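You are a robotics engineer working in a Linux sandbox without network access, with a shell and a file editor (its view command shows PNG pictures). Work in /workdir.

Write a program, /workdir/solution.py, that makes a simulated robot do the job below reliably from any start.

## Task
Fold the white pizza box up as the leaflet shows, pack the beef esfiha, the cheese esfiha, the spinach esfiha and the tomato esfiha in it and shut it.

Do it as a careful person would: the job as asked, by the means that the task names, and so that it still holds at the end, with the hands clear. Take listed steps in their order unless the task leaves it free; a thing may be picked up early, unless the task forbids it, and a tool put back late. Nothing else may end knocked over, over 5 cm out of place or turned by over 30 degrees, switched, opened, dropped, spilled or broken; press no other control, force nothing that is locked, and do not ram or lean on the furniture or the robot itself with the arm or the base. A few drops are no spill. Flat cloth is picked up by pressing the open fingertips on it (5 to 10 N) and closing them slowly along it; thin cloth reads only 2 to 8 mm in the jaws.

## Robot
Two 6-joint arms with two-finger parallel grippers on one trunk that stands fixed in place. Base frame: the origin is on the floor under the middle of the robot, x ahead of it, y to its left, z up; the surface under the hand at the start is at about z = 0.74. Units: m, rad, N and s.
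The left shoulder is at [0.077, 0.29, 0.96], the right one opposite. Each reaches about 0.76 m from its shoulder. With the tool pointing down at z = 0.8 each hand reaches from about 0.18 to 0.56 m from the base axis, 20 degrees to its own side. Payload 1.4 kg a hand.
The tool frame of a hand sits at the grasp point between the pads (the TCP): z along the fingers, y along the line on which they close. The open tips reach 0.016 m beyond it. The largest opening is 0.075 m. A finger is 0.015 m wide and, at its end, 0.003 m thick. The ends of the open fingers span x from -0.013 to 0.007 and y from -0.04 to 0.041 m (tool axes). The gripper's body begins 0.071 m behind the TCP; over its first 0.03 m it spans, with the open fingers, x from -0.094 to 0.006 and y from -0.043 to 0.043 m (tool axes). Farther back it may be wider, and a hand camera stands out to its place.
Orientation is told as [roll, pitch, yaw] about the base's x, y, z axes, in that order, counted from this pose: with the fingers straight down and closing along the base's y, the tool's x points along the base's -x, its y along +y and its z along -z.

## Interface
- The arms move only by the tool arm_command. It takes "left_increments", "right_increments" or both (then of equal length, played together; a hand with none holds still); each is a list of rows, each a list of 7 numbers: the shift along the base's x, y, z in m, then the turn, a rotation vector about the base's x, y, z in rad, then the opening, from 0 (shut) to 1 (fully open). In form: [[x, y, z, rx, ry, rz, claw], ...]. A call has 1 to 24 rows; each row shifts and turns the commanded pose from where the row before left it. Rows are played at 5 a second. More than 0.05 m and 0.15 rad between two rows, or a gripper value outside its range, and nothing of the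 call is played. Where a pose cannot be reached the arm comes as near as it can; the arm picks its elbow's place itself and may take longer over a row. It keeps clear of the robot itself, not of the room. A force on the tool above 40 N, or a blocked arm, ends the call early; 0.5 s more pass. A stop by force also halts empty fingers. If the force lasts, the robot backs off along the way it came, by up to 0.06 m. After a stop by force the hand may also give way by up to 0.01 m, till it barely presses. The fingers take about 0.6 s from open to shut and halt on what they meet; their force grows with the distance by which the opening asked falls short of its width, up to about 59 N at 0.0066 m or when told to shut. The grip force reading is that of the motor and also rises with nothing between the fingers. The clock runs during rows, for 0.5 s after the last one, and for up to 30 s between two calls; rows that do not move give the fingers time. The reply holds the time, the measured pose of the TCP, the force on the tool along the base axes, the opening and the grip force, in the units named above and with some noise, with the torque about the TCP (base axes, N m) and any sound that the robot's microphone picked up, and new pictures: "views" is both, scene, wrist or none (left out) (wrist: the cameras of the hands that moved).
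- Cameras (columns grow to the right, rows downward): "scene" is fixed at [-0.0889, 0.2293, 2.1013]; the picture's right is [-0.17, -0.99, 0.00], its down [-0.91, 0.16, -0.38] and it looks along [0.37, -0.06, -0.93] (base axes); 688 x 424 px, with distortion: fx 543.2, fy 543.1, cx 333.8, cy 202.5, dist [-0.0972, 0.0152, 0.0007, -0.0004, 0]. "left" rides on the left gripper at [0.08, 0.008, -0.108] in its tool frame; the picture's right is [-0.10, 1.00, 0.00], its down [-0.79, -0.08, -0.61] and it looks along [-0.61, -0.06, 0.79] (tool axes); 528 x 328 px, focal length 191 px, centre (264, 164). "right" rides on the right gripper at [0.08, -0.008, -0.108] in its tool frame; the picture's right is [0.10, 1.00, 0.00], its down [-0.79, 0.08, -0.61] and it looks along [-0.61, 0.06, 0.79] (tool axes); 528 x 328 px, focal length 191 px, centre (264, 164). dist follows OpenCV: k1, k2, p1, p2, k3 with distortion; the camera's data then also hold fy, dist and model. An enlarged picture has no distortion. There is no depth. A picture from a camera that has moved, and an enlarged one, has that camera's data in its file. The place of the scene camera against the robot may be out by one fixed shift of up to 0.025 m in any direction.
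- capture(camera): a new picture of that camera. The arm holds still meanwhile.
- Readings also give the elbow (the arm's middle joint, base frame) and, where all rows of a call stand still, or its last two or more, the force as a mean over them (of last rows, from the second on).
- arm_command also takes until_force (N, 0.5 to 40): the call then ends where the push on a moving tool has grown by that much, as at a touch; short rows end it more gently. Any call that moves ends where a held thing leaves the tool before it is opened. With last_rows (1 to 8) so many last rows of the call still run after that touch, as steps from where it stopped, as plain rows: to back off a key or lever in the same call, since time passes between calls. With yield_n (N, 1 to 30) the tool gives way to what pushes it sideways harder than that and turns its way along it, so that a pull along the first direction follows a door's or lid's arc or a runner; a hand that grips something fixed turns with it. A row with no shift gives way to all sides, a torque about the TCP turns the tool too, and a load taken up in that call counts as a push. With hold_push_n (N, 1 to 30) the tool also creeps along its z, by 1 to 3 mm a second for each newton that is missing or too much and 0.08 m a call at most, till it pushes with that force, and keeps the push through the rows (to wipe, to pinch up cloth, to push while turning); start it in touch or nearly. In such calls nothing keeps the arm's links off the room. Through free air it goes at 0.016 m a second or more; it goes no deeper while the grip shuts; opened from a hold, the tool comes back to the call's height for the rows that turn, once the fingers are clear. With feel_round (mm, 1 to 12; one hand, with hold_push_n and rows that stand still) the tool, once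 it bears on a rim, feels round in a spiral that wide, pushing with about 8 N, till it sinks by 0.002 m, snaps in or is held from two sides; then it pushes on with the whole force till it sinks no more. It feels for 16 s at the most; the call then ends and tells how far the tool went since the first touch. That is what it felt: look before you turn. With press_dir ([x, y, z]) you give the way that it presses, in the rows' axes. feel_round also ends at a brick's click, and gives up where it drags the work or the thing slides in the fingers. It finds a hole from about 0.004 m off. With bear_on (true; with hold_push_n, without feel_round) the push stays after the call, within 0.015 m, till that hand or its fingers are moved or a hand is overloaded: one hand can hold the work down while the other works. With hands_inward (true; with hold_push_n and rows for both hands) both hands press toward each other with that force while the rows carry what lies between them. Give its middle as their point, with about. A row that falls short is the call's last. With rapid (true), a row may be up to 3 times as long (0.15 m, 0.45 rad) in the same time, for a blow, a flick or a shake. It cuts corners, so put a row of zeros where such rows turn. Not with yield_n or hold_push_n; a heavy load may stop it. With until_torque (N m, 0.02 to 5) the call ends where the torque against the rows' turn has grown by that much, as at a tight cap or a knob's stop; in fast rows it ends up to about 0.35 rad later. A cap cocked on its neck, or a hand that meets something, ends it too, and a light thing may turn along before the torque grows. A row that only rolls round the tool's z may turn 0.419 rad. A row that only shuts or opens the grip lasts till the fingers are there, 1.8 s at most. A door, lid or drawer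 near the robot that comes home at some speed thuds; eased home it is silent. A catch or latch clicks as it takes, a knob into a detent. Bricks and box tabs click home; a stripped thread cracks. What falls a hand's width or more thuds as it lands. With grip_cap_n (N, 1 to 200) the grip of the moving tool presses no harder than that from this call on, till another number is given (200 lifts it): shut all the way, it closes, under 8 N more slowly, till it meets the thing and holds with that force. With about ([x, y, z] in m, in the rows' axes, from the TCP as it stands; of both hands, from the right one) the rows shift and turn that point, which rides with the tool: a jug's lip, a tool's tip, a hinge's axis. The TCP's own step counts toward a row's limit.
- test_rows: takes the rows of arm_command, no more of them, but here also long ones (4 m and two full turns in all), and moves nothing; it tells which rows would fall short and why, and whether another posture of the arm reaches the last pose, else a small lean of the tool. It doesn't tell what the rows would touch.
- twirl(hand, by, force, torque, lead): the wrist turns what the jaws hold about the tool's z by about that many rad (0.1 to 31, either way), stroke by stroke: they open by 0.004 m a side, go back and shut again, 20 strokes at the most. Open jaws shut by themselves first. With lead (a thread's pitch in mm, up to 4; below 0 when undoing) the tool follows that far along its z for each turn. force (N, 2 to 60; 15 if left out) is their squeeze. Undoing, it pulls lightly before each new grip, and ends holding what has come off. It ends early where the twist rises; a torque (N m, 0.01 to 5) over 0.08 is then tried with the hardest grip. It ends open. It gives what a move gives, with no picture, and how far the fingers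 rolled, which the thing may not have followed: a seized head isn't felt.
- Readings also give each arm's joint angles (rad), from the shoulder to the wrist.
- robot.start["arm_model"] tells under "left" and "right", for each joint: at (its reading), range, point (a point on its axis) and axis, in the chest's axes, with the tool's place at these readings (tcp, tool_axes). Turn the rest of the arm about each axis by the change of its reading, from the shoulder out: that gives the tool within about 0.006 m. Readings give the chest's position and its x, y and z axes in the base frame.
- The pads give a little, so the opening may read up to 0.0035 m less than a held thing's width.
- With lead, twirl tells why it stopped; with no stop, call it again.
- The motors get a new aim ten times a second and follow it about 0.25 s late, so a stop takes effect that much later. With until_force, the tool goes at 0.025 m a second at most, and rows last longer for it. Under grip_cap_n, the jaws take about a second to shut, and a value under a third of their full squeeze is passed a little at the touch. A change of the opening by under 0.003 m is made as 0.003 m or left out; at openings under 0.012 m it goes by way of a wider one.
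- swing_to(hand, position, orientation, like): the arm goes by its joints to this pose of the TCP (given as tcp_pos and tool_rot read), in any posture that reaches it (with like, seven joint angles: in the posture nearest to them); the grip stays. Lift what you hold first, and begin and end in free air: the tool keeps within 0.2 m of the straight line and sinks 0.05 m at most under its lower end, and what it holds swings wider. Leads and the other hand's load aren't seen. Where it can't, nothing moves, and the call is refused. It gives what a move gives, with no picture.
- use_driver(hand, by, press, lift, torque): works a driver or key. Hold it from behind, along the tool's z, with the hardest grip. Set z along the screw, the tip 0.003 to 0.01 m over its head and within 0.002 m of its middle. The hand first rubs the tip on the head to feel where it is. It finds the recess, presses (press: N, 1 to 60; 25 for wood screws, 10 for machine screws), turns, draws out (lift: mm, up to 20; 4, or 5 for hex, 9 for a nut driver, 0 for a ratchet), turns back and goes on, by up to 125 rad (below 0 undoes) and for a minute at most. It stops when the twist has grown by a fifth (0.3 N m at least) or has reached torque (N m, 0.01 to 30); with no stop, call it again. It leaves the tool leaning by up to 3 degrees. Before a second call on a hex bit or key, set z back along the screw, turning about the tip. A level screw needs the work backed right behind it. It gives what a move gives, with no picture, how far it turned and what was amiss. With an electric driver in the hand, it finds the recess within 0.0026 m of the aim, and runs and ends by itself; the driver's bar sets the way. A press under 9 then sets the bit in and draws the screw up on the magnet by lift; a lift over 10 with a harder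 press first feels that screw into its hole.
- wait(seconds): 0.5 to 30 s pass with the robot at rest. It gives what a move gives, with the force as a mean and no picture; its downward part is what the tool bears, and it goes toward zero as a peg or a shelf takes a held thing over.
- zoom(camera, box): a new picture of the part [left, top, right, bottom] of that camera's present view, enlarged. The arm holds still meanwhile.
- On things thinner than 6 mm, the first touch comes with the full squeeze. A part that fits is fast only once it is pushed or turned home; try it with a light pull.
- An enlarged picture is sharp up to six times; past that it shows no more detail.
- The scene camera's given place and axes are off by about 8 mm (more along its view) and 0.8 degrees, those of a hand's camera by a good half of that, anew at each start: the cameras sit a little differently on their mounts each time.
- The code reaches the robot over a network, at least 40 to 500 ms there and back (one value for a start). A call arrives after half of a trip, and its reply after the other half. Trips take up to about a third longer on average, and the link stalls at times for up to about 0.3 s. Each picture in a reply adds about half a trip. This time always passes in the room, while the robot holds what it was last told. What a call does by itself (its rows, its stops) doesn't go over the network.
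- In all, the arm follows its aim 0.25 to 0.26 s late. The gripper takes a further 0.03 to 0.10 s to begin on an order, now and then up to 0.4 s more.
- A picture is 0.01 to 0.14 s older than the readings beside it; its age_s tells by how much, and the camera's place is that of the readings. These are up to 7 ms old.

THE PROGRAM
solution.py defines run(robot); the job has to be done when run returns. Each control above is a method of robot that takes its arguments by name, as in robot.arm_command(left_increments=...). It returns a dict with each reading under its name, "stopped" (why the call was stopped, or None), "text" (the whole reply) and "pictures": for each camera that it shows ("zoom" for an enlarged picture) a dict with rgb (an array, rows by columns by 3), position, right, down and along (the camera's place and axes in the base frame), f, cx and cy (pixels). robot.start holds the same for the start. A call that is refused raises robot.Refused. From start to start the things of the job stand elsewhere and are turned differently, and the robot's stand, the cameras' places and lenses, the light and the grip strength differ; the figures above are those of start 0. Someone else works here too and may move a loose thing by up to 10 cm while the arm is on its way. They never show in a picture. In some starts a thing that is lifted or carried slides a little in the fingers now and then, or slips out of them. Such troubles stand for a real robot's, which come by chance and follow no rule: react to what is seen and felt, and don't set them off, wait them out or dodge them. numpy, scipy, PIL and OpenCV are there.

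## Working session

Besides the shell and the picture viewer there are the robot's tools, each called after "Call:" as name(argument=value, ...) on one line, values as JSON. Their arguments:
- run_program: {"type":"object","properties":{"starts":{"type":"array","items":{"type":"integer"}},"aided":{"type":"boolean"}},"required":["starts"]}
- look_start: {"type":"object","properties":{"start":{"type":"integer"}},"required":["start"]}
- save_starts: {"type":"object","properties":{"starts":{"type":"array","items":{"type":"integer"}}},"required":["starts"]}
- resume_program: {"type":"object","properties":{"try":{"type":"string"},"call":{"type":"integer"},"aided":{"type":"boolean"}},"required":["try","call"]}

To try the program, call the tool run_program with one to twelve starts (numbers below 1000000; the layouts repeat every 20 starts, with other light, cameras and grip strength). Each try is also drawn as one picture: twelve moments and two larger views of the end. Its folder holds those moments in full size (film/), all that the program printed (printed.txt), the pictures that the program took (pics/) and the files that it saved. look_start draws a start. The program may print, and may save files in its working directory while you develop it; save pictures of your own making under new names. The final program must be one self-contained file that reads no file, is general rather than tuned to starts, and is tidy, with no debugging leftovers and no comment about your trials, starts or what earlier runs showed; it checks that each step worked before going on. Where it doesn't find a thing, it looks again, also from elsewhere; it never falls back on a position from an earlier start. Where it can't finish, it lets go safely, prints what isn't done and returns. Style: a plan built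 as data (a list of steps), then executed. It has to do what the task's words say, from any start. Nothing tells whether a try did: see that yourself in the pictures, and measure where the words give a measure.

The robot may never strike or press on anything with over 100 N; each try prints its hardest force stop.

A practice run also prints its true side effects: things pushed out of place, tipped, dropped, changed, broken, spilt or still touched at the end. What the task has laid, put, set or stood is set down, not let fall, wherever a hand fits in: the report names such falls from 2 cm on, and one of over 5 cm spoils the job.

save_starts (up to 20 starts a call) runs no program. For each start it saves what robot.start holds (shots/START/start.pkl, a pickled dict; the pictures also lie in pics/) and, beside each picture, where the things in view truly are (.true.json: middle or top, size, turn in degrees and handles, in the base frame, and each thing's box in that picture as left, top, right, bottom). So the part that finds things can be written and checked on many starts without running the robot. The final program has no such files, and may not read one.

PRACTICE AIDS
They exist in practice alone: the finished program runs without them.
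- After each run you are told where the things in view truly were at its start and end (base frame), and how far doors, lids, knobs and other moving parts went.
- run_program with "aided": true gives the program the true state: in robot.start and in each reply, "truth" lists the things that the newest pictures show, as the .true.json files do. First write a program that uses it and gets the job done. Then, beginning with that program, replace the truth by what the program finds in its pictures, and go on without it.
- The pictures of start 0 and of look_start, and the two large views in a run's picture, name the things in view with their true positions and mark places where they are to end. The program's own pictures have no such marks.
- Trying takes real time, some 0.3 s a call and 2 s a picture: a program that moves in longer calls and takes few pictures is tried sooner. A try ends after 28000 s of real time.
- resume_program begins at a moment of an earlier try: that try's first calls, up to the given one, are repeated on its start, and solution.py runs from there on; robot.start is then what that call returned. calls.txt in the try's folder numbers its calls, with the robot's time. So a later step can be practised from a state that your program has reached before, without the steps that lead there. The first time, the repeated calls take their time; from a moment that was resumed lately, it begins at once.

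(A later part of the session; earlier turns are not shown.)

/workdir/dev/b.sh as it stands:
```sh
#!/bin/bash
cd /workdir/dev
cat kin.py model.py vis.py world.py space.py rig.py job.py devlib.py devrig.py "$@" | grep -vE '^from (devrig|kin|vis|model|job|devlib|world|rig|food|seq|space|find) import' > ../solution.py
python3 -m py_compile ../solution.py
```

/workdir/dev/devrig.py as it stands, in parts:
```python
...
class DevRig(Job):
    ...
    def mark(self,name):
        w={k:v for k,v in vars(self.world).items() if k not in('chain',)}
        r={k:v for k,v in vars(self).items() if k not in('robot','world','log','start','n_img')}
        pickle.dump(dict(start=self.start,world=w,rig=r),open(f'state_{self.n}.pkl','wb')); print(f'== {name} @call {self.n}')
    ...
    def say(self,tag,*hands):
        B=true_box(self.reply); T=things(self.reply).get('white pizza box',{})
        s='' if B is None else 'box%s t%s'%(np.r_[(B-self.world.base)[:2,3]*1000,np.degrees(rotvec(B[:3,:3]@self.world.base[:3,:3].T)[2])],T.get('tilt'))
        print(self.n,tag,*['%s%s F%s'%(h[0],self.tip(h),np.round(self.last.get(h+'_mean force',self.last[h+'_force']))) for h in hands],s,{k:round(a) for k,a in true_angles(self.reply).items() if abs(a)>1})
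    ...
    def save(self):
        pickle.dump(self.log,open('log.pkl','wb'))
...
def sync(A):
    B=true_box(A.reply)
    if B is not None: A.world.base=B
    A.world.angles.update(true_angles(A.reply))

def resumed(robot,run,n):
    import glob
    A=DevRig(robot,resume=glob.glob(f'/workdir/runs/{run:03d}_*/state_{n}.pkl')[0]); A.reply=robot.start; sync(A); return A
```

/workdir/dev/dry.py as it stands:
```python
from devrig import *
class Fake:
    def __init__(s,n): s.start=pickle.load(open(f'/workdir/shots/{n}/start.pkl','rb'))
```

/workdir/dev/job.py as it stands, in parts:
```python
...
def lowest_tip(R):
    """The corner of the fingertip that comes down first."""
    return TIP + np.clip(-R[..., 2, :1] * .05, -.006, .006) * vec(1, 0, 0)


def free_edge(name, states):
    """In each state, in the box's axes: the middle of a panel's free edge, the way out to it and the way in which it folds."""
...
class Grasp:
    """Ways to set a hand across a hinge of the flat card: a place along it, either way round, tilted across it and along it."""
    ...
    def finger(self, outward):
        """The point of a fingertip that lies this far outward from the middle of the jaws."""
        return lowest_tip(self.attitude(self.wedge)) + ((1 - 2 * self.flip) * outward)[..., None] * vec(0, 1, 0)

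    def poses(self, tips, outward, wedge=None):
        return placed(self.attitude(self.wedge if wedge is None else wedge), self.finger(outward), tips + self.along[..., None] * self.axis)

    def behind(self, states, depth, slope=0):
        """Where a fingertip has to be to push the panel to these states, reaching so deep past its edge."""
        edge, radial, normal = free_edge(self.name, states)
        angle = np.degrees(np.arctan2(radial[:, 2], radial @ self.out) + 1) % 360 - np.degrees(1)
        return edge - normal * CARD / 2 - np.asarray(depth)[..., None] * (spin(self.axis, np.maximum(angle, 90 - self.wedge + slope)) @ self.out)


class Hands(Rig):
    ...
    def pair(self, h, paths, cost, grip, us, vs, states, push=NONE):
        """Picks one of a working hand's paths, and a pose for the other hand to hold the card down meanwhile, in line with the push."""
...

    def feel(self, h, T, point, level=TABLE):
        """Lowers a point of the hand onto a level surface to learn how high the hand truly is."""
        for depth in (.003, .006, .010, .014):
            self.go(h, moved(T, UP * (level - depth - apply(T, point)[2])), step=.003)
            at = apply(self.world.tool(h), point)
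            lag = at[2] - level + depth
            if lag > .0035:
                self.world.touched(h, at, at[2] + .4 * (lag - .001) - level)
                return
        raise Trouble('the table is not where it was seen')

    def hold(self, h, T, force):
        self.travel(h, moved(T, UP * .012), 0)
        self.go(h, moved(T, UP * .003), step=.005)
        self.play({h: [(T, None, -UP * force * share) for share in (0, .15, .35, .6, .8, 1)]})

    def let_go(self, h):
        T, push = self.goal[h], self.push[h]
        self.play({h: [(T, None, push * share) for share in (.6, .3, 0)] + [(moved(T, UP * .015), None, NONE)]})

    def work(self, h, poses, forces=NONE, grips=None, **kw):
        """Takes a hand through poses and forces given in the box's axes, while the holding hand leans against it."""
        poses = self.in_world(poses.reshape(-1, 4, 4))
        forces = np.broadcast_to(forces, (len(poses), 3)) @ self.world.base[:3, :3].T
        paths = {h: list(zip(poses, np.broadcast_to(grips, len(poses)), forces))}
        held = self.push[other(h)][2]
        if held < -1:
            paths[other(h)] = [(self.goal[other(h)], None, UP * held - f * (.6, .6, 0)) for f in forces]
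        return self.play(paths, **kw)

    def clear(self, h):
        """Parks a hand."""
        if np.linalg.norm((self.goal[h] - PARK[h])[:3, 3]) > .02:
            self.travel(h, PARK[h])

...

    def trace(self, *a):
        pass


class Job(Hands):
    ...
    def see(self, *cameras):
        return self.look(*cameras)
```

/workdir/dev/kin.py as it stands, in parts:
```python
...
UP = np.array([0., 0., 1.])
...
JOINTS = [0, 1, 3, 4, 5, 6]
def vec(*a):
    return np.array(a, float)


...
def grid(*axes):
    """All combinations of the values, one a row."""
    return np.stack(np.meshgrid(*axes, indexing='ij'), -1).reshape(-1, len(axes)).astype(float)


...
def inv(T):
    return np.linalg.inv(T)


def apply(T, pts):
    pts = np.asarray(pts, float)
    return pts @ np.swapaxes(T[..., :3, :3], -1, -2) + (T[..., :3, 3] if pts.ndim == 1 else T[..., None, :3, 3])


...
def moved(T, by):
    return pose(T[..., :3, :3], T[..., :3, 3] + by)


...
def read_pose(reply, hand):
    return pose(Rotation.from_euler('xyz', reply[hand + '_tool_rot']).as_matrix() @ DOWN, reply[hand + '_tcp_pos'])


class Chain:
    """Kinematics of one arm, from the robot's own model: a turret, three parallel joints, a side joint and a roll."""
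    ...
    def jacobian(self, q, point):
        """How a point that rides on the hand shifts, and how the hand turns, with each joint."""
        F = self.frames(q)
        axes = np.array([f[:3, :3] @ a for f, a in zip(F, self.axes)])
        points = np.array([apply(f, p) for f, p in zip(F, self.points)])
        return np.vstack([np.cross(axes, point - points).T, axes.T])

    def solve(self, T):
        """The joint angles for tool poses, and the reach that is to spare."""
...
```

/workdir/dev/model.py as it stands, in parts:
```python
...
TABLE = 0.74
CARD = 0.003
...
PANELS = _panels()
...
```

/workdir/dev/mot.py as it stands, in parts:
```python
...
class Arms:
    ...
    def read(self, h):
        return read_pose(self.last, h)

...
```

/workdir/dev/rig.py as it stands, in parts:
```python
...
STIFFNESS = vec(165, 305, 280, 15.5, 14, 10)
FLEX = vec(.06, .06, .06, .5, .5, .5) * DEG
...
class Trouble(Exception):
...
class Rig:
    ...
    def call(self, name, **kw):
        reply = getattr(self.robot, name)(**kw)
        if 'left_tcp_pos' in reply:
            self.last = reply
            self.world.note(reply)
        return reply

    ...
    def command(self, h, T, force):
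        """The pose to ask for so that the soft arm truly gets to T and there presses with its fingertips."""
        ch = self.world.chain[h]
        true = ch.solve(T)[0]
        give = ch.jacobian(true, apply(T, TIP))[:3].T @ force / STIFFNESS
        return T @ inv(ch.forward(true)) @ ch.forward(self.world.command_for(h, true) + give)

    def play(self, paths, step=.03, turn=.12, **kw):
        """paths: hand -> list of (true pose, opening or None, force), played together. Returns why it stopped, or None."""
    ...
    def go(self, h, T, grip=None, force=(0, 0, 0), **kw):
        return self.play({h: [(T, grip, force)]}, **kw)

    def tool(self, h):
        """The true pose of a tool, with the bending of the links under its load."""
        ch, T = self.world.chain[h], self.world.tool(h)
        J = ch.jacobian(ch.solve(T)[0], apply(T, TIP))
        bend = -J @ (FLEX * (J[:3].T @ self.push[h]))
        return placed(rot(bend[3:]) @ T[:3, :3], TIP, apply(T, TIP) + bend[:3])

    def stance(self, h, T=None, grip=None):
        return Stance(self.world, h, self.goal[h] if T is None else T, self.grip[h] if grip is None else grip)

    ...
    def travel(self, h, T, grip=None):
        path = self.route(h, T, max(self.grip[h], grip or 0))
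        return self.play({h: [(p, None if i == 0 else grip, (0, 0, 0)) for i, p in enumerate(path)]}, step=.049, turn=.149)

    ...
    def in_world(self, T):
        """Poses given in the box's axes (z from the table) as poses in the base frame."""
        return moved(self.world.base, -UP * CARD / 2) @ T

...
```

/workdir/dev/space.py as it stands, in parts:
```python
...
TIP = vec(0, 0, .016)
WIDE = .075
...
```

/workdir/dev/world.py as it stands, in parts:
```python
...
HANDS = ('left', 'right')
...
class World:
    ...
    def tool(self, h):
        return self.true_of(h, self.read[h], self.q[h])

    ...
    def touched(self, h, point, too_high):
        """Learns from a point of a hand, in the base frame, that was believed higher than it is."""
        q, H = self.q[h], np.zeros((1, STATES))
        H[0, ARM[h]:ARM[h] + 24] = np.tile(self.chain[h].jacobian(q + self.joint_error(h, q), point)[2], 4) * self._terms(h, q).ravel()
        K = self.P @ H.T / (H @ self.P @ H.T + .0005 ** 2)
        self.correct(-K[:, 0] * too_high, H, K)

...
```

Call:
resume_program(try="028_start17", call=52, aided=true)

```text
start 17: the program crashed; ended at 116 s after 14 calls; force stops 0; side effects: esfiha box is still touched; picture: runs/030_start17/film.png
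truly, at the start (base frame, m): white pizza box middle [0.381, 0.153, 0.741], turned 14.0 degrees; beef esfiha middle [0.253, -0.211, 0.752], turned -97.0 degrees; white pizza box inside top [0.381, 0.155, 0.743], turned 14.0 degrees; cheese esfiha middle [0.327, -0.163, 0.752], turned -27.0 degrees; spinach esfiha middle [0.388, -0.227, 0.752], turned 43.0 degrees; tomato esfiha middle [0.462, -0.179, 0.752], turned 113.0 degrees; esfiha tray middle [0.358, -0.195, 0.744], turned -97.0 degrees; white pizza box left side middle [0.269, 0.125, 0.741], turned to 0.0 degrees (shut 90.0, open 0.0); white pizza box left front ear middle [0.299, 0.006, 0.741], turned to -0.0 degrees (shut 90.0, open 0.0); white pizza box front wall middle [0.41, 0.036, 0.741], turned to -0.0 degrees (shut 90.0, open 0.0); white pizza box wall top middle [0.417, 0.009, 0.741], turned to -0.0 degrees (shut 90.0, open 0.0); white pizza box inner wall middle [0.424, -0.017, 0.741], turned to 0.0 degrees (shut 90.0, open 0.0); white pizza box left back ear middle [0.24, 0.242, 0.741], turned to 0.0 degrees (shut 90.0, open 0.0); white pizza box back wall middle [0.352, 0.27, 0.741], turned to -0.0 degrees (shut 90.0, open 0.0); white pizza box right side middle [0.494, 0.181, 0.741], turned to 0.0 degrees (shut 90.0, open 0.0); white pizza box right front ear middle [0.523, 0.062, 0.741], turned to -0.0 degrees (shut 90.0, open 0.0)
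truly, at the end (base frame, m): white pizza box middle [0.381, 0.153, 0.741], turned 14.0 degrees; white pizza box inside top [0.38, 0.155, 0.743], turned 14.0 degrees; cheese esfiha middle [0.327, -0.163, 0.752], turned -27.0 degrees; spinach esfiha middle [0.388, -0.227, 0.752], turned 43.0 degrees; tomato esfiha middle [0.462, -0.179, 0.752], turned 113.0 degrees; white pizza box right side middle [0.47, 0.176, 0.766], turned to 89.2 degrees (shut 90.0, open 0.0); white pizza box left side middle [0.269, 0.125, 0.742], turned to 0.1 degrees (shut 90.0, open 0.0); white pizza box left front ear middle [0.299, 0.006, 0.742], turned to 0.0 degrees (shut 90.0, open 0.0); white pizza box back wall middle [0.351, 0.27, 0.741], turned to 0.1 degrees (shut 90.0, open 0.0); white pizza box front wall middle [0.411, 0.036, 0.742], turned to 0.0 degrees (shut 90.0, open 0.0); white pizza box right back ear middle [0.45, 0.293, 0.765], turned to -22.2 degrees (shut 90.0, open 0.0); white pizza box right front ear middle [0.51, 0.063, 0.765], turned to -22.2 degrees (shut 90.0, open 0.0); white pizza box wall top middle [0.418, 0.01, 0.742], turned to -0.0 degrees (shut 90.0, open 0.0); white pizza box inner wall middle [0.424, -0.016, 0.742], turned to -0.0 degrees (shut 90.0, open 0.0); white pizza box left back ear middle [0.239, 0.241, 0.742], turned to 0.1 degrees (shut 90.0, open 0.0); white pizza box lid middle [0.322, 0.382, 0.742], turned to -0.1 degrees (shut 90.0, open 0.0)
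truly, parts that move: white pizza box left side turns from 90 (shut) to 0 (open) degrees: 0 at the start, 0 to 7 on the way, 0.1 at the end; white pizza box left front ear turns from 90 (shut) to 0 (open) degrees: -0 at the start, -0 to -0 on the way, 0 at the end; white pizza box front wall turns from 90 (shut) to 0 (open) degrees: -0 at the start, -0 to -0 on the way, 0 at the end; white pizza box wall top turns from 90 (shut) to 0 (open) degrees: -0 at the start, -0 to -0 on the way, -0 at the end; white pizza box inner wall turns from 90 (shut) to 0 (open) degrees: 0 at the start, 0 to 0 on the way, -0 at the end; white pizza box left back ear turns from 90 (shut) to 0 (open) degrees: 0 at the start, 0 to 0.1 on the way, 0.1 at the end; white pizza box back wall turns from 90 (shut) to 0 (open) degrees: -0 at the start, -0 to 0.1 on the way, 0.1 at the end; white pizza box right side turns from 90 (shut) to 0 (open) degrees: 0 at the start, 0 to 89.2 on the way, 89.2 at the end
## raise_side sideN
plan ('right', [1.79, 1.18], array([-50.,   0.,  10., -24.]), array([24.7, -3. ]))
56 see r 0.84 [0. 0. 0. 0.] sideF=89(+0) fearF=-22(+0)
64 prise r [-142.1  -56.6    5.5] F [-11.   5.  -1.] [-3.1 -6.8  0.5] sideN=7 sideF=89 bearF=-22 fearF=-22 [ 0.  -0.2]
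65 prise r [-64.7 -41.9  33.6] F [ 2.  3. -2.] [73.7  7.9 23.6] sideF=89 bearF=-22 fearF=-22 [ 0.  -0.2]
Traceback (most recent call last):
  File "solution.py", line 1126, in run
    A.steps(('raise_side','sideN'),('fold_ear','fearN'),('fold_ear','fearF'),('fold_ear','bearN'),('fold_ear','bearF'))
    ~~~~~~~^^^^^^^^^^^^^^^^^^^^^^^^^^^^^^^^^^^^^^^^^^^^^^^^^^^^^^^^^^^^^^^^^^^^^^^^^^^^^^^^^^^^^^^^^^^^^^^^^^^^^^^^^^^^
  File "solution.py", line 1101, in steps
    print('##',name,*args); getattr(self,name)(*args); self.mark(name)
                            ~~~~~~~~~~~~~~~~~~^^^^^^^
  File "solution.py", line 959, in raise_side
    raise Trouble('slipped')
<run_path>.Trouble: slipped
```

```bash
cd /workdir/dev; cat > t21.py <<'E'
from dry import *
import sys,glob
run,h,a,b=int(sys.argv[1]),sys.argv[2],int(sys.argv[3]),int(sys.argv[4])
log=pickle.load(open(glob.glob(f'/workdir/runs/{run:03d}_*/log.pkl')[0],'rb'))
ch=Chain(Fake(17).start,h)
np.set_printoptions(precision=2)
for n,name,kw,r,bef,pics,aim in log:
    if a<=n<=b and h+'_force' in r:
        q=np.array(r[h+'_joint angles'])[JOINTS]; T=read_pose(r,h)
        qa=ch.solve(aim[h])[0]; qr=ch.solve(T)[0]
        J=ch.jacobian(q,T[:3,3]); tau=-J.T@np.r_[r[h+'_force'],r[h+'_torque']]
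        print(n,'F',np.round(r[h+'_force'],0),'M',np.array(r[h+'_torque']),'dq',np.degrees(qa-qr),'tau',tau,'K*dq',STIFFNESS*(qa-qr))
E
python3 t21.py 30 right 57 65 | cut -c1-250; python3 t21.py 28 left 35 43 | cut -c1-250
```

```text
57 F [ 0. -1.  1.] M [-0.03 -0.05 -0.04] dq [ 0.06  0.2   0.03 -0.38 -0.23 -0.18] tau [ 0.32  0.43 -0.02 -0.13 -0.18 -0.  ] K*dq [ 0.18  1.04  0.15 -0.1  -0.06 -0.03]
58 F [ 0. -1.  0.] M [-0.04  0.01 -0.03] dq [ 0.06  0.2   0.03 -0.38 -0.23 -0.18] tau [ 0.2   0.03 -0.19 -0.16 -0.09 -0.03] K*dq [ 0.18  1.04  0.15 -0.1  -0.06 -0.03]
59 F [-0. -1.  1.] M [-0.01 -0.02 -0.02] dq [ 0.06  0.2   0.03 -0.38 -0.23 -0.18] tau [ 0.28  0.2  -0.21 -0.21 -0.13 -0.01] K*dq [ 0.18  1.04  0.15 -0.1  -0.06 -0.03]
60 F [-0. -3.  1.] M [-0.04  0.03  0.04] dq [ 0.23  0.25  0.24 -0.95  0.22  0.25] tau [ 0.44 -0.03 -0.83 -0.59 -0.15 -0.01] K*dq [ 0.65  1.33  1.18 -0.26  0.05  0.04]
61 F [-1. -1.  5.] M [-0.15  0.19  0.04] dq [-0.03  0.24  0.32 -1.02  0.16  0.12] tau [-0.07  1.58  0.61 -0.06  0.11 -0.04] K*dq [-0.08  1.27  1.57 -0.28  0.04  0.02]
62 F [-2. -5.  9.] M [-0.21  0.32  0.1 ] dq [ 0.03  0.58  0.44 -1.55  0.22  0.09] tau [ 0.04  2.55 -0.02 -0.77  0.15 -0.11] K*dq [ 0.1   3.09  2.17 -0.42  0.05  0.02]
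63 F [-18.  -7.  -1.] M [-0.12  0.24  0.01] dq [ -1.18  -0.25  -0.58 -12.89   9.23  -4.24] tau [-5.74 -3.17 -6.29 -3.69  2.23 -0.94] K*dq [-3.41 -1.35 -2.84 -3.49  2.26 -0.74]
64 F [-11.   2.  -1.] M [-0.26  0.53  0.13] dq [ -1.22  -0.44  -0.3  -13.9    9.27  -4.43] tau [-5.1  -1.65 -2.34 -1.49  2.18 -0.61] K*dq [-3.52 -2.37 -1.45 -3.76  2.27 -0.77]
65 F [ 1.  4. -2.] M [-0.03  0.12  0.01] dq [-0.07  0.15 -0.18 -1.01  0.92 -0.47] tau [-0.59 -0.47  0.68  0.42  0.35 -0.03] K*dq [-0.21  0.77 -0.87 -0.27  0.23 -0.08]
35 F [-1. -0.  1.] M [ 0.02  0.03 -0.02] dq [-0.07 -0.46  0.87 -0.53 -0.06 -0.1 ] tau [-0.29  0.26 -0.16 -0.33  0.11  0.07] K*dq [-0.19 -2.47  4.26 -0.14 -0.02 -0.02]
36 F [-1.  1.  8.] M [ 0.12 -0.22  0.  ] dq [-0.06 -0.29  1.56 -1.63  0.15  0.08] tau [ 0.19  3.43  1.36 -0.46  0.23  0.13] K*dq [-0.18 -1.55  7.64 -0.44  0.04  0.01]
37 F [11.  6.  6.] M [ 0.19 -0.62  0.17] dq [ 0.52  0.84  0.57 15.66 -3.38 -3.91] tau [ 3.83  4.74  5.02  2.65 -0.92 -0.6 ] K*dq [ 1.49  4.49  2.78  4.24 -0.83 -0.68]
38 F [12.  5. -2.] M [ 0.03 -0.49  0.13] dq [ 0.53  0.18  1.02 16.05 -3.84 -4.08] tau [ 3.42  2.03  4.17  3.29 -0.97 -0.67] K*dq [ 1.54  0.98  4.99  4.34 -0.94 -0.71]
39 F [18.  6. -1.] M [ 0.04 -0.37  0.15] dq [ 0.55  0.26  0.35 17.57 -4.3  -4.52] tau [ 4.2   3.15  6.16  4.56 -1.01 -0.95] K*dq [ 1.59  1.37  1.7   4.75 -1.05 -0.79]
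40 F [15.  6. -3.] M [ 0.07 -0.4   0.11] dq [ 0.47  0.21  0.27 17.63 -4.29 -4.64] tau [ 4.16  2.    4.82  3.9  -1.27 -0.81] K*dq [ 1.36  1.11  1.31  4.77 -1.05 -0.81]
41 F [14.  5. -0.] M [ 0.04 -0.51  0.14] dq [ 0.43  0.05  0.53 17.08 -4.   -4.46] tau [ 3.55  2.85  5.03  3.65 -0.88 -0.75] K*dq [ 1.25  0.27  2.58  4.62 -0.98 -0.78]
42 F [14.  4. -0.] M [ 0.21 -0.55  0.1 ] dq [ 0.43  0.1   0.55 16.36 -3.45 -4.18] tau [ 3.17  2.73  4.87  3.57 -0.94 -0.72] K*dq [ 1.23  0.54  2.71  4.43 -0.84 -0.73]
43 F [15.  4.  3.] M [ 0.2  -0.5   0.12] dq [ 0.37  0.35  0.8  15.14 -3.17 -3.84] tau [ 3.12  4.08  5.85  3.69 -0.68 -0.75] K*dq [ 1.06  1.88  3.93  4.1  -0.77 -0.67]
```

```bash
cd /workdir/dev; python3 - <<'E'
s=open('rig.py').read()
s=s.replace("give = ch.jacobian(true, apply(T, TIP))[:3].T @ force / STIFFNESS","give = ch.jacobian(true, apply(T, TIP))[:len(force)].T @ force / STIFFNESS")
s=s.replace("bend = -J @ (FLEX * (J[:3].T @ self.push[h]))","bend = -J @ (FLEX * (J[:len(self.push[h])].T @ self.push[h]))")
open('rig.py','w').write(s)
s=open('job.py').read()
s=s.replace('''        forces = np.broadcast_to(forces, (len(poses), 3)) @ self.world.base[:3, :3].T
''','''        forces = np.broadcast_to(forces, (len(poses), np.shape(forces)[-1]))
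        forces = (forces.reshape(-1, 3) @ self.world.base[:3, :3].T).reshape(forces.shape)
''').replace("UP * held - f * (.6, .6, 0))","UP * held - f[:3] * (.6, .6, 0))")
open('job.py','w').write(s)
E
cat > e14.py <<'E'
def rock(A,h,name,grasp,N=30,lat=4,top=27,wait=0):
    hinge=PANELS[name][1]+UP*CARD; out=grasp.out
    def stage(o,d,th,press,lift,side,cmd=None):
        o,d=o/1000,d/1000
        T=grasp.poses(hinge-out*(d+.0025),-o/2-.0025,vec(-th))[0]
        fi,fo=-UP*press,UP*lift-out*side
        ri,ro=[T[:3,:3]@(grasp.finger(k*o/2)[0]-TIP) for k in(-1,1)]
        return T,np.r_[fi+fo,np.cross(ri,fi)+np.cross(ro,fo)],(o if cmd is None else cmd/1000)
    def do(tag,*st):
        T,f,g=zip(*[stage(*s) for s in st]); A.work(h,np.array(T),np.array(f),np.array(g))
        A.trace(tag,h,grasp.finger(A.last[h+'_opening']/2)[0],'o%.1f g%.0f'%(A.last[h+'_opening']*1000,A.last[h+'_finger_force']))
    T0=stage(75,19,-2.3,0,0,0)[0]
    A.travel(h,moved(A.in_world(T0),UP*.03),WIDE); A.see(h)
    A.work(h,moved(T0,UP*.005))
    do('land',(75,19,-2.3,0,0,0),(75,19,-2.3,3,-3,0),(75,19,-2.3,6,-5,0))
    do('close',(70,19,-2.4,8,-4,2),(66,18,-2.6,10,-4,3),(66,18,-2.6,N*.6,-4,3),(66,18,-2.6,N,-4,lat))
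    do('squeeze',(63,15,-2.7,N,-3,lat,61),(63,15,-2.7,N,-3,lat,61))
    do('r4',(63,15,0,N,2,lat,61),(63,15,4,N,5,lat,61))
    do('r9',(60,12.3,6,N,7,lat,58),(60,12.3,9,N,7,lat,58))
    do('r15',(60,12.5,12,N,7,lat,58),(60,12.5,15,N,7,lat,58))
    do('r21',(57,9.8,18,N,7,lat,55),(57,10,21,N,7,lat,55))
    do('top',(57,10,(21+top)/2,N,7,lat,55),(57,10,top,N,7,lat,55))
    if wait: A.call('wait',seconds=wait)
    do('back',(57,10,top-6,N,3,lat/2,55),(57,10,top-12,N*.7,0,0,55),(66,10,top-12,N*.5,0,0),(75,12,top-14,5,0,0),(75,12,top-14,0,0,0))
    A.go(h,moved(A.goal[h],UP*.04)); A.say('end')
def run(robot):
    A=resumed(robot,28,52)
    try:
        rock(A,'left','sideN',Grasp('sideN',0.,0,0.,0.))
        A.mark('rocked')
    finally: A.save()
E
cat > t22.py <<'E'
from dry import *
A=DevRig(Fake(17),resume='/workdir/runs/028_start17/state_52.pkl')
for name in('sideN','sideF'):
  for fl in(0,1):
    g=Grasp(name,0.,fl,0.,0.); T=A.in_world(g.poses(PANELS[name][1]+UP*CARD,-.035,vec(0,-14,-27)))
    for h in HANDS:
        S=A.stance(h,T,.07); print(name,fl,h,S.reach*1000,S.body*1000,np.degrees(S.q[0]))
E
python3 t22.py
```

```text
sideN 0 left [-36.3 -21.6  -8.1] [ 3.3 22.7 39.9] [ 35.8  16.8 144.7  18.4  90.  140.1]
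sideN 0 right [ 33.3  -6.5 -46.1] [-11.2   7.3  13.9] [ 68.1  65.1  55.2  59.7  90.  -36.3]
sideN 1 left [83.  88.6 64.3] [26.4 44.6 57.6] [ 46.5  27.7 126.5  25.8  90.  -29.2]
sideN 1 right [-38.3 -29.8 -20.1] [19.1 36.6 51.2] [ 61.2  49.1  86.7  44.2  90.  136.8]
sideF 0 left [ 54.  100.2 111.7] [271.4 239.5 202.9] [ 19.1  59.3  66.6  54.   90.  -56.5]
sideF 0 right [-99.  -45.2 -11.4] [199.3 206.1 195.7] [ 44.3  86.3  13.8  79.9  90.  119.9]
sideF 1 left [9.5 6.1 4.6] [245.2 222.6 181.9] [  9.5  50.   84.8  45.1  90.  113.8]
sideF 1 right [-147.1  -97.4  -52.7] [147.6 156.3 143. ] [ 50.7  86.6  13.8  79.6  90.  -53.7]
```

```bash
cd /workdir/dev; sed -i "s/Grasp('sideN',0.,0,0.,0.)/Grasp('sideN',0.,1,0.,0.)/" e14.py; ./b.sh e14.py
```

```text
(no output)
```

Call:
resume_program(try="028_start17", call=52, aided=true)

```text
start 17: the program ran to its end; ended at 97 s after 6 calls; force stops 0; side effects: none; picture: runs/031_start17/film.png
truly, at the start (base frame, m): white pizza box middle [0.381, 0.153, 0.741], turned 14.0 degrees; beef esfiha middle [0.253, -0.211, 0.752], turned -97.0 degrees; white pizza box inside top [0.381, 0.155, 0.743], turned 14.0 degrees; cheese esfiha middle [0.327, -0.163, 0.752], turned -27.0 degrees; spinach esfiha middle [0.388, -0.227, 0.752], turned 43.0 degrees; tomato esfiha middle [0.462, -0.179, 0.752], turned 113.0 degrees; esfiha tray middle [0.358, -0.195, 0.744], turned -97.0 degrees; white pizza box left side middle [0.269, 0.125, 0.741], turned to 0.0 degrees (shut 90.0, open 0.0); white pizza box left front ear middle [0.299, 0.006, 0.741], turned to -0.0 degrees (shut 90.0, open 0.0); white pizza box front wall middle [0.41, 0.036, 0.741], turned to -0.0 degrees (shut 90.0, open 0.0); white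 pizza box wall top middle [0.417, 0.009, 0.741], turned to -0.0 degrees (shut 90.0, open 0.0); white pizza box inner wall middle [0.424, -0.017, 0.741], turned to 0.0 degrees (shut 90.0, open 0.0); white pizza box left back ear middle [0.24, 0.242, 0.741], turned to 0.0 degrees (shut 90.0, open 0.0); white pizza box back wall middle [0.352, 0.27, 0.741], turned to -0.0 degrees (shut 90.0, open 0.0); white pizza box right side middle [0.494, 0.181, 0.741], turned to 0.0 degrees (shut 90.0, open 0.0); white pizza box right front ear middle [0.523, 0.062, 0.741], turned to -0.0 degrees (shut 90.0, open 0.0)
truly, at the end (base frame, m): white pizza box middle [0.381, 0.154, 0.741], turned 14.0 degrees; beef esfiha middle [0.253, -0.211, 0.752], turned -97.0 degrees; white pizza box inside top [0.38, 0.155, 0.743], turned 14.0 degrees; cheese esfiha middle [0.327, -0.163, 0.752], turned -27.0 degrees; spinach esfiha middle [0.388, -0.227, 0.752], turned 43.0 degrees; tomato esfiha middle [0.462, -0.179, 0.752], turned 113.0 degrees; white pizza box left side middle [0.269, 0.125, 0.742], turned to 0.1 degrees (shut 90.0, open 0.0); white pizza box front wall middle [0.411, 0.037, 0.742], turned to 0.0 degrees (shut 90.0, open 0.0); white pizza box left front ear middle [0.299, 0.006, 0.742], turned to 0.0 degrees (shut 90.0, open 0.0); white pizza box wall top middle [0.417, 0.01, 0.742], turned to -0.0 degrees (shut 90.0, open 0.0); white pizza box right side middle [0.47, 0.176, 0.766], turned to 89.2 degrees (shut 90.0, open 0.0); white pizza box inner wall middle [0.424, -0.016, 0.742], turned to -0.0 degrees (shut 90.0, open 0.0); white pizza box back wall middle [0.351, 0.271, 0.742], turned to 0.1 degrees (shut 90.0, open 0.0); white pizza box left back ear middle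 [0.239, 0.241, 0.742], turned to 0.1 degrees (shut 90.0, open 0.0); white pizza box right front ear middle [0.51, 0.063, 0.765], turned to -22.2 degrees (shut 90.0, open 0.0); white pizza box right back ear middle [0.45, 0.293, 0.765], turned to -22.2 degrees (shut 90.0, open 0.0)
truly, parts that move: white pizza box left side turns from 90 (shut) to 0 (open) degrees: 0 at the start, 0 to 0.1 on the way, 0.1 at the end; white pizza box left front ear turns from 90 (shut) to 0 (open) degrees: -0 at the start, -0 to -0 on the way, 0 at the end; white pizza box front wall turns from 90 (shut) to 0 (open) degrees: -0 at the start, -0 to -0 on the way, 0 at the end; white pizza box wall top turns from 90 (shut) to 0 (open) degrees: -0 at the start, -0 to -0 on the way, -0 at the end; white pizza box inner wall turns from 90 (shut) to 0 (open) degrees: 0 at the start, 0 to 0 on the way, -0 at the end; white pizza box left back ear turns from 90 (shut) to 0 (open) degrees: 0 at the start, 0 to 0.1 on the way, 0.1 at the end; white pizza box back wall turns from 90 (shut) to 0 (open) degrees: -0 at the start, -0 to 0.1 on the way, 0.1 at the end; white pizza box right side turns from 90 (shut) to 0 (open) degrees: 0 at the start, 0 to 89.2 on the way, 89.2 at the end
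HEARD 54 left : row 14 (row 14: the arm would meet the other arm; short by 0.038 m and 0.0 rad)
56 see l 0.84 [0. 0. 0. 0.] sideF=89(+0) fearF=-22(+0) bearF=-22(+0)
HEARD 57 left : row 1 (row 1: the arm would meet the other arm; short by 0.03 m and 0.0 rad)
HEARD 58 left : row 1 (row 1: the arm would meet the other arm; short by 0.027 m and 0.0 rad)
```

```bash
cd /workdir/dev; sed -i "s/        rock(A,'left'/        A.clear('right'); rock(A,'left'/" e14.py; ./b.sh e14.py
```

```text
(no output)
```

Call:
resume_program(try="028_start17", call=52, aided=true)

```text
start 17: the program ran to its end; ended at 112 s after 16 calls; force stops 0; side effects: none; picture: runs/032_start17/film.png
truly, at the start (base frame, m): white pizza box middle [0.381, 0.153, 0.741], turned 14.0 degrees; beef esfiha middle [0.253, -0.211, 0.752], turned -97.0 degrees; white pizza box inside top [0.381, 0.155, 0.743], turned 14.0 degrees; cheese esfiha middle [0.327, -0.163, 0.752], turned -27.0 degrees; spinach esfiha middle [0.388, -0.227, 0.752], turned 43.0 degrees; tomato esfiha middle [0.462, -0.179, 0.752], turned 113.0 degrees; esfiha tray middle [0.358, -0.195, 0.744], turned -97.0 degrees; white pizza box left side middle [0.269, 0.125, 0.741], turned to 0.0 degrees (shut 90.0, open 0.0); white pizza box left front ear middle [0.299, 0.006, 0.741], turned to -0.0 degrees (shut 90.0, open 0.0); white pizza box front wall middle [0.41, 0.036, 0.741], turned to -0.0 degrees (shut 90.0, open 0.0); white pizza box wall top middle [0.417, 0.009, 0.741], turned to -0.0 degrees (shut 90.0, open 0.0); white pizza box inner wall middle [0.424, -0.017, 0.741], turned to 0.0 degrees (shut 90.0, open 0.0); white pizza box left back ear middle [0.24, 0.242, 0.741], turned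 to 0.0 degrees (shut 90.0, open 0.0); white pizza box back wall middle [0.352, 0.27, 0.741], turned to -0.0 degrees (shut 90.0, open 0.0); white pizza box right side middle [0.494, 0.181, 0.741], turned to 0.0 degrees (shut 90.0, open 0.0); white pizza box right front ear middle [0.523, 0.062, 0.741], turned to -0.0 degrees (shut 90.0, open 0.0)
truly, at the end (base frame, m): white pizza box middle [0.382, 0.154, 0.741], turned 14.0 degrees; beef esfiha middle [0.253, -0.211, 0.752], turned -97.0 degrees; white pizza box inside top [0.381, 0.155, 0.743], turned 14.0 degrees; cheese esfiha middle [0.327, -0.163, 0.752], turned -27.0 degrees; spinach esfiha middle [0.388, -0.227, 0.752], turned 43.0 degrees; tomato esfiha middle [0.462, -0.179, 0.752], turned 113.0 degrees; white pizza box left side middle [0.27, 0.125, 0.744], turned to 4.9 degrees (shut 90.0, open 0.0); white pizza box left front ear middle [0.3, 0.007, 0.744], turned to 0.0 degrees (shut 90.0, open 0.0); white pizza box left back ear middle [0.24, 0.242, 0.744], turned to 0.1 degrees (shut 90.0, open 0.0); white pizza box front wall middle [0.412, 0.037, 0.742], turned to 0.2 degrees (shut 90.0, open 0.0); white pizza box back wall middle [0.352, 0.271, 0.742], turned to 0.1 degrees (shut 90.0, open 0.0); white pizza box wall top middle [0.419, 0.01, 0.742], turned to -0.0 degrees (shut 90.0, open 0.0); white pizza box right side middle [0.471, 0.177, 0.766], turned to 88.9 degrees (shut 90.0, open 0.0); white pizza box inner wall middle [0.425, -0.016, 0.742], turned to -0.0 degrees (shut 90.0, open 0.0); white pizza box right front ear middle [0.511, 0.063, 0.765], turned to -22.1 degrees (shut 90.0, open 0.0); white pizza box right back ear middle [0.451, 0.294, 0.765], turned to -22.2 degrees (shut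 90.0, open 0.0)
truly, parts that move: white pizza box left side turns from 90 (shut) to 0 (open) degrees: 0 at the start, 0 to 23 on the way, 4.9 at the end; white pizza box left front ear turns from 90 (shut) to 0 (open) degrees: -0 at the start, -0 to -0 on the way, 0 at the end; white pizza box front wall turns from 90 (shut) to 0 (open) degrees: -0 at the start, -0 to 0.2 on the way, 0.2 at the end; white pizza box wall top turns from 90 (shut) to 0 (open) degrees: -0 at the start, -0 to -0 on the way, -0 at the end; white pizza box inner wall turns from 90 (shut) to 0 (open) degrees: 0 at the start, 0 to 0 on the way, -0 at the end; white pizza box left back ear turns from 90 (shut) to 0 (open) degrees: 0 at the start, 0 to 0.1 on the way, 0.1 at the end; white pizza box back wall turns from 90 (shut) to 0 (open) degrees: -0 at the start, -0 to 0.2 on the way, 0.1 at the end; white pizza box right side turns from 90 (shut) to 0 (open) degrees: 0 at the start, 0 to 89.2 on the way, 88.9 at the end
57 see l 0.83 [0. 0. 0. 0.] sideF=89(+0) bearF=-22(+0)
59 land l [-148.7   -2.3    1.3] F [ 2. -1. 14.] o74.9 g0 sideF=89 fearF=-22 [0. 0.]
60 close l [-140.1    0.5    0.2] F [-6. -2. 32.] o66.0 g0 sideF=89 fearF=-22 [-2.4 -1. ]
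61 squeeze l [-138.2    1.5    0.2] F [-5. -1. 31.] o63.6 g16 sideF=89 fearF=-22 bearF=-22 [-3.2 -1. ]
62 r4 l [-137.3   -1.1    9.2] F [-5. -2. 27.] o63.4 g14 sideN=9 sideF=89 fearF=-22 bearF=-22 [-3.2 -1. ]
63 r9 l [-136.8   -1.4   14. ] F [-6. -1. 24.] o60.5 g13 sideN=15 sideF=89 fearF=-22 bearF=-22 [-2.4 -1. ]
64 r15 l [-135.2   -1.2   20.5] F [-6.  1. 24.] o59.8 g9 sideN=23 sideF=89 fearF=-22 bearF=-22 [-2.4 -1. ]
65 r21 l [-134.4   -1.5   24.6] F [-3.  1. 22.] o54.0 g0 sideN=5 sideF=89 fearF=-22 bearF=-22 [1. 0.]
66 top l [-132.4   -1.4   30.1] F [-1. -1. 22.] o54.0 g0 sideN=5 sideF=89 fearF=-22 bearF=-22 [1. 0.]
67 back l [-155.7   -1.8   21.8] F [ 1. -4.  3.] o74.6 g0 sideN=5 sideF=89 fearF=-22 [1. 0.]
68 end box[1.  0.2 0.1] t0 {'sideN': 5, 'sideF': 89, 'fearF': -22, 'bearF': -22}
== rocked @call 68
```

```bash
cd /workdir/dev; python3 - <<'E'
s=open('job.py').read()
a=s.index("    def trace(self, *a):")
s=s[:a]+'''    def rock(self, h, grasp):
        """Gives a flat wall its first bend: one finger bears on the base, the other grips the wall's cut edge and rocks it up."""
        # opening and the inner finger's distance from the hinge (mm), tilt (degrees); press, lift and push (N)
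        gap, inset, tilt, press, lift, push = vec(
            (75, 20, -2.3, 0, 0, 0), (75, 20, -2.3, 3, -3, 0), (75, 20, -2.3, 6, -5, 0), (71, 20, -2.4, 8, -4, 2), (68, 20, -2.6, 12, -4, 3),
            (68, 20, -2.6, 20, -4, 4), (65, 17, -2.7, 26, -4, 5), (64, 16, -2.7, 26, -4, 5), (64, 16, -2.7, 26, -4, 5), (64, 16, -2.7, 26, -4, 5),
            *[(64 - t * .31, 16 - t * .26, t, 34, min(7, 2 + t), 5) for t in range(0, 28, 3)],
            (55, 9, 22, 26, 2, 2), (55, 9, 16, 18, 0, 0), (66, 9, 14, 10, 0, 0), (75, 11, 12, 4, 0, 0), (75, 11, 12, 0, 0, 0)).T
        gap, inset = gap / 1000, inset / 1000
        poses = grasp.poses(PANELS[grasp.name][1] + UP * CARD - np.outer(inset + .0025, grasp.out), -gap / 2 - .0025, -tilt)
        forces = np.outer(-press, UP), np.outer(lift, UP) - np.outer(push, grasp.out)
        levers = [(poses[:, :3, :3] @ (grasp.finger(s * gap / 2) - TIP)[..., None])[..., 0] for s in (-1, 1)]
        self.work(h, moved(poses[0], UP * .005))
        self.work(h, poses, np.c_[sum(forces), sum(np.cross(levers, forces))], gap - .0025 * (press > 20))
        self.go(h, moved(self.goal[h], UP * .03))

'''+s[a:]
open('job.py','w').write(s)
E
cat > e15.py <<'E'
def run(robot):
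    A=resumed(robot,28,52); W=A.world; name='sideN'
    try:
        A.clear('right'); g=Grasp(name,0.,1,0.,0.)
        A.travel('left',A.in_world(g.poses(PANELS[name][1]+UP*.035-g.out*.0225,-.04)[0]),WIDE); A.see('left')
        A.rock('left',g); A.say('rocked'); A.see('left'); A.mark('rocked')
        s=-1
        gg=grid((-.05,-.025,0,.025,.05),(0,1),(5,10,15),(-12,0,12)); angles=np.r_[8:151:6]; states=[{name:a} for a in angles]; depth=np.interp(angles,(12,45),(.005,.012))
        ways=Grasp(name,*gg.T); paths=A.in_world(ways.poses(ways.behind(states[::5]+states[-1:],.008),WIDE/2))
        cost=.3*(gg[:,0]/.1)**2+((gg[:,2]-12)/20)**2+(gg[:,3]/50)**2
        cost,i,hold=A.pair('left',paths,cost,WIDE,-s*vec(-.02,0,.02),(-.06,-.03,0,.03,.06),states[12::5],ways.out*9)
        print(cost,gg[i]*(1000,1,1,1),apply(inv(W.base)@hold,TIP)*1000); h='left'; grasp=Grasp(name,*gg[i]); pad=grasp.finger(WIDE/2)[0]
        _,radial,normal=free_edge(name,states); poses=grasp.poses(grasp.behind(states,depth),WIDE/2)
        forces=normal*np.interp(angles,(8,26,130,150),(0,7,7,11))[:,None]-radial*np.interp(angles,(8,20,60),(0,4,0))[:,None]
        outside=moved(poses[0],grasp.out*.008); outside=moved(outside,-UP*apply(outside,pad)[2])
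        A.travel(h,moved(A.in_world(outside),UP*.02),WIDE); A.hold('right',hold,24)
        A.work(h,moved(outside,UP*.006)); A.feel(h,A.in_world(outside),grasp.finger(WIDE/2+.003)[0]); A.trace('felt',h,pad,'')
        A.work(h,moved(outside,-np.outer((0,.004,.008,.008),grasp.out)),np.outer((0,0,1,2),-grasp.out*2)-UP*2); A.trace('in',h,pad,'')
        for a,b in((1,3),(3,6),(6,10),(10,15)):
            A.work(h,poses[a:b],forces[a:b]); A.trace(str(angles[b-1]),h,pad,'')
        for t in(0,1,1,3):
            for k in range(t): A.call('wait',seconds=30)
            A.trace('held',h,pad,t); A.work(h,poses[13:3:-1],forces[13:3:-1]*np.linspace(1,0,10)[:,None]); A.trace('off',h,pad,'')
            A.work(h,poses[4:15],forces[4:15]*np.linspace(0,1,11)[:,None])
        A.work(h,poses[15:],forces[15:]); A.trace('over',h,pad,'')
        A.work(h,poses[:8:-1],forces[:8:-1]*np.linspace(1,0,len(poses)-9)[:,None]); A.work(h,moved(poses[9],UP*.035)); A.let_go('right'); A.say('end'); sync(A); A.mark('N')
    finally: A.save()
E
./b.sh e15.py
```

```text
(no output)
```

Call:
resume_program(try="028_start17", call=52, aided=true)

```text
start 17: the program ran to its end; ended at 310 s after 39 calls; force stops 2, the hardest at 42 N; side effects: none; picture: runs/033_start17/film.png
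truly, at the start (base frame, m): white pizza box middle [0.381, 0.153, 0.741], turned 14.0 degrees; beef esfiha middle [0.253, -0.211, 0.752], turned -97.0 degrees; white pizza box inside top [0.381, 0.155, 0.743], turned 14.0 degrees; cheese esfiha middle [0.327, -0.163, 0.752], turned -27.0 degrees; spinach esfiha middle [0.388, -0.227, 0.752], turned 43.0 degrees; tomato esfiha middle [0.462, -0.179, 0.752], turned 113.0 degrees; esfiha tray middle [0.358, -0.195, 0.744], turned -97.0 degrees; white pizza box left side middle [0.269, 0.125, 0.741], turned to 0.0 degrees (shut 90.0, open 0.0); white pizza box left front ear middle [0.299, 0.006, 0.741], turned to -0.0 degrees (shut 90.0, open 0.0); white pizza box front wall middle [0.41, 0.036, 0.741], turned to -0.0 degrees (shut 90.0, open 0.0); white pizza box wall top middle [0.417, 0.009, 0.741], turned to -0.0 degrees (shut 90.0, open 0.0); white pizza box inner wall middle [0.424, -0.017, 0.741], turned to 0.0 degrees (shut 90.0, open 0.0); white pizza box left back ear middle [0.24, 0.242, 0.741], turned to 0.0 degrees (shut 90.0, open 0.0); white pizza box back wall middle [0.352, 0.27, 0.741], turned to -0.0 degrees (shut 90.0, open 0.0); white pizza box right side middle [0.494, 0.181, 0.741], turned to 0.0 degrees (shut 90.0, open 0.0); white pizza box right front ear middle [0.523, 0.062, 0.741], turned to -0.0 degrees (shut 90.0, open 0.0)
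truly, at the end (base frame, m): white pizza box middle [0.382, 0.156, 0.741], turned 11.0 degrees; white pizza box inside top [0.381, 0.157, 0.743], turned 11.0 degrees; cheese esfiha middle [0.327, -0.163, 0.752], turned -27.0 degrees; spinach esfiha middle [0.388, -0.227, 0.752], turned 43.0 degrees; tomato esfiha middle [0.462, -0.179, 0.752], turned 113.0 degrees; white pizza box left side middle [0.268, 0.133, 0.742], turned to 0.4 degrees (shut 90.0, open 0.0); white pizza box right side middle [0.472, 0.174, 0.766], turned to 88.6 degrees (shut 90.0, open 0.0); white pizza box front wall middle [0.405, 0.037, 0.742], turned to 0.0 degrees (shut 90.0, open 0.0); white pizza box left back ear middle [0.245, 0.251, 0.742], turned to 0.1 degrees (shut 90.0, open 0.0); white pizza box wall top middle [0.411, 0.01, 0.742], turned to -0.0 degrees (shut 90.0, open 0.0); white pizza box back wall middle [0.358, 0.274, 0.741], turned to 0.0 degrees (shut 90.0, open 0.0); white pizza box right front ear middle [0.506, 0.058, 0.765], turned to -22.0 degrees (shut 90.0, open 0.0); white pizza box left front ear middle [0.292, 0.013, 0.742], turned to -0.0 degrees (shut 90.0, open 0.0); white pizza box inner wall middle [0.416, -0.016, 0.742], turned to -0.0 degrees (shut 90.0, open 0.0); white pizza box right back ear middle [0.459, 0.292, 0.765], turned to -22.0 degrees (shut 90.0, open 0.0); white pizza box left lid wing middle [0.231, 0.37, 0.742], turned to 0.0 degrees (shut 90.0, open 0.0)
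truly, parts that move: white pizza box left side turns from 90 (shut) to 0 (open) degrees: 0 at the start, 0 to 0.6 on the way, 0.4 at the end; white pizza box left front ear turns from 90 (shut) to 0 (open) degrees: -0 at the start, -0 to -0 on the way, -0 at the end; white pizza box front wall turns from 90 (shut) to 0 (open) degrees: -0 at the start, -0 to 0.1 on the way, 0 at the end; white pizza box wall top turns from 90 (shut) to 0 (open) degrees: -0 at the start, -0 to -0 on the way, -0 at the end; white pizza box inner wall turns from 90 (shut) to 0 (open) degrees: 0 at the start, 0 to 0 on the way, -0 at the end; white pizza box left back ear turns from 90 (shut) to 0 (open) degrees: 0 at the start, 0 to 0.1 on the way, 0.1 at the end; white pizza box back wall turns from 90 (shut) to 0 (open) degrees: -0 at the start, -0 to 0.1 on the way, 0 at the end; white pizza box right side turns from 90 (shut) to 0 (open) degrees: 0 at the start, 0 to 89.2 on the way, 88.6 at the end
57 see l 0.84 [0. 0. 0. 0.] sideF=89(+0) bearF=-22(+0)
STOP 59 stopped in row 7 (left hand): the force on the tool passed its limit at 40 N (the readings
60 rocked box[-0.4  0.4 -0. ] t0 {'sideF': 89, 'bearF': -22, 'fearF': -22}
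62 see l 0.81 [ 0.4 -0.4  0.   0. ] sideF=89(+0) bearF=-22(+0) fearF=-22(+0)
== rocked @call 62
0.7534938461954773 [25.  1. 10. 12.] [-17.  -29.7   1.6]
STOP 69 stopped in row 1 (left hand): the force on the tool passed its limit at 42 N (the readings
69 felt l [-146.8   24.4   -0.7] F [-1.  1. 20.]  sideF=89 fearF=-22 bearF=-22 [0. 0.]
70 in l [-142.9   26.1   -0.7] F [-3. -2. 13.]  sideF=89 fearF=-22 bearF=-22 [-3.  -1.8]
71 20 l [-128.5   20.4    8.4] F [-1. -0. -2.]  sideF=89 fearF=-22 bearF=-22 [ 2.6 -1. ]
72 38 l [-109.5   16.5   18.3] F [-0.  0. -1.]  sideF=89 fearF=-22 bearF=-22 [ 1.8 -1.4]
73 62 l [-93.5  17.3  31.9] F [-0. -1. -1.]  sideF=89 fearF=-22 bearF=-22 [ 1.8 -1.2]
74 92 l [-69.2  17.4  38.3] F [-1.  2. -0.]  sideF=89 fearF=-22 bearF=-22 [-0.4 -0.8]
74 held l [-69.2  17.4  38.3] F [-1.  2. -0.] 0 sideF=89 fearF=-22 bearF=-22 [-0.4 -0.8]
75 off l [-133.1   20.4   14.6] F [-1.  0.  1.]  sideF=89 fearF=-22 bearF=-22 [ 0.4 -0.4]
77 held l [-69.3  18.5  37. ] F [1. 0. 0.] 1 sideF=89 fearF=-22 bearF=-22 [-0.6 -1. ]
78 off l [-132.6   18.9   14.1] F [ 0. -1.  2.]  sideF=89 fearF=-22 bearF=-22 [ 0.6 -0.2]
80 held l [-69.2  16.8  36.4] F [-0. -0. -0.] 1 sideF=89 fearF=-22 bearF=-22 [-1.  -0.4]
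81 off l [-132.2   19.4   12.9] F [1. 1. 2.]  sideF=89 fearF=-22 bearF=-22 [-0.2  0. ]
85 held l [-68.5  17.5  36.3] F [1. 0. 0.] 3 sideF=89 fearF=-22 bearF=-22 [-1.4  0.4]
86 off l [-133.5   19.2   12.5] F [-2.  2.  1.]  sideF=89 fearF=-22 bearF=-22 [-0.2  1. ]
88 over l [-51.3  22.7  17.4] F [-2.  1.  1.]  sideF=89 fearF=-22 bearF=-22 [-1.2  0.2]
91 end box[ 1.2  1.8 -3.1] t0 {'sideF': 89, 'fearF': -22, 'bearF': -22}
== N @call 91
```

```bash
cd /workdir/dev; python3 - <<'E'
s=open('job.py').read()
a=s.index("    def feel(self"); b=s.index("    def let_go")
s=s[:a]+'''    def feel(self, h, T, point, level=TABLE):
        """Lowers a point of the hand onto a level surface to learn how high the hand truly is."""
        ch = self.world.chain[h]
        lever = ch.jacobian(ch.solve(T)[0], apply(T, point))[2] ** 2
        for height in np.arange(.003, -.02, -np.clip(5 * (lever / STIFFNESS).sum(), .001, .004)):
            self.go(h, moved(T, UP * (level + height - apply(T, point)[2])), step=.003)
            force, at = self.last[h + '_force'][2], apply(self.world.tool(h), point)
            if force > 6.5 and at[2] - level - height > .0005:
                self.trace('felt', h, point, (height * 1000, (at[2] + force * lever @ FLEX - level) * 1000))
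                self.world.touched(h, at, at[2] + force * lever @ FLEX - level)
                return
        raise Trouble('the table is not where it was seen')

    def hold(self, h, T, force):
        self.travel(h, moved(T, UP * .012), 0)
        self.feel(h, T, lowest_tip(T[:3, :3]), TABLE + CARD)
        self.play({h: [(T, None, -UP * force * share) for share in (.2, .4, .6, .8, .9, 1)]})

'''+s[b:]
s=s.replace('''        return self.play(paths, **kw)

    def clear''','''        stopped = self.play(paths, **kw)
        if stopped:
            raise Trouble(stopped)

    def clear''')
s=s.replace('''            (75, 20, -2.3, 0, 0, 0), (75, 20, -2.3, 3, -3, 0), (75, 20, -2.3, 6, -5, 0), (71, 20, -2.4, 8, -4, 2), (68, 20, -2.6, 12, -4, 3),
            (68, 20, -2.6, 20, -4, 4), (65, 17, -2.7, 26, -4, 5), (64, 16, -2.7, 26, -4, 5), (64, 16, -2.7, 26, -4, 5), (64, 16, -2.7, 26, -4, 5),
            *[(64 - t * .31, 16 - t * .26, t, 34, min(7, 2 + t), 5) for t in range(0, 28, 3)],''','''            (75, 20, -2.3, 5, -4, 0), (71, 20, -2.4, 8, -4, 2), (68, 20, -2.6, 12, -4, 3), (68, 20, -2.6, 17, -4, 4), (68, 20, -2.6, 20, -4, 4),
            (65, 17, -2.7, 23, -3, 5), (64, 16, -2.7, 23, -3, 5), (64, 16, -2.7, 23, -3, 5), (64, 16, -2.7, 23, -3, 5),
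            *[(64 - t * .31, 16 - t * .26, t, min(33, 27 + t), min(7, 1 + t), 5) for t in range(0, 28, 3)],''')
s=s.replace('''        self.work(h, moved(poses[0], UP * .005))
        self.work(h, poses, np.c_''','''        self.work(h, moved(poses[0], UP * .008))
        self.feel(h, self.in_world(poses[0]), TIP, TABLE + CARD / 2)
        self.work(h, poses, np.c_''')
open('job.py','w').write(s)
E
sed -i "s/A.trace('felt',h,pad,'')//" e15.py; ./b.sh e15.py
```

```text
(no output)
```

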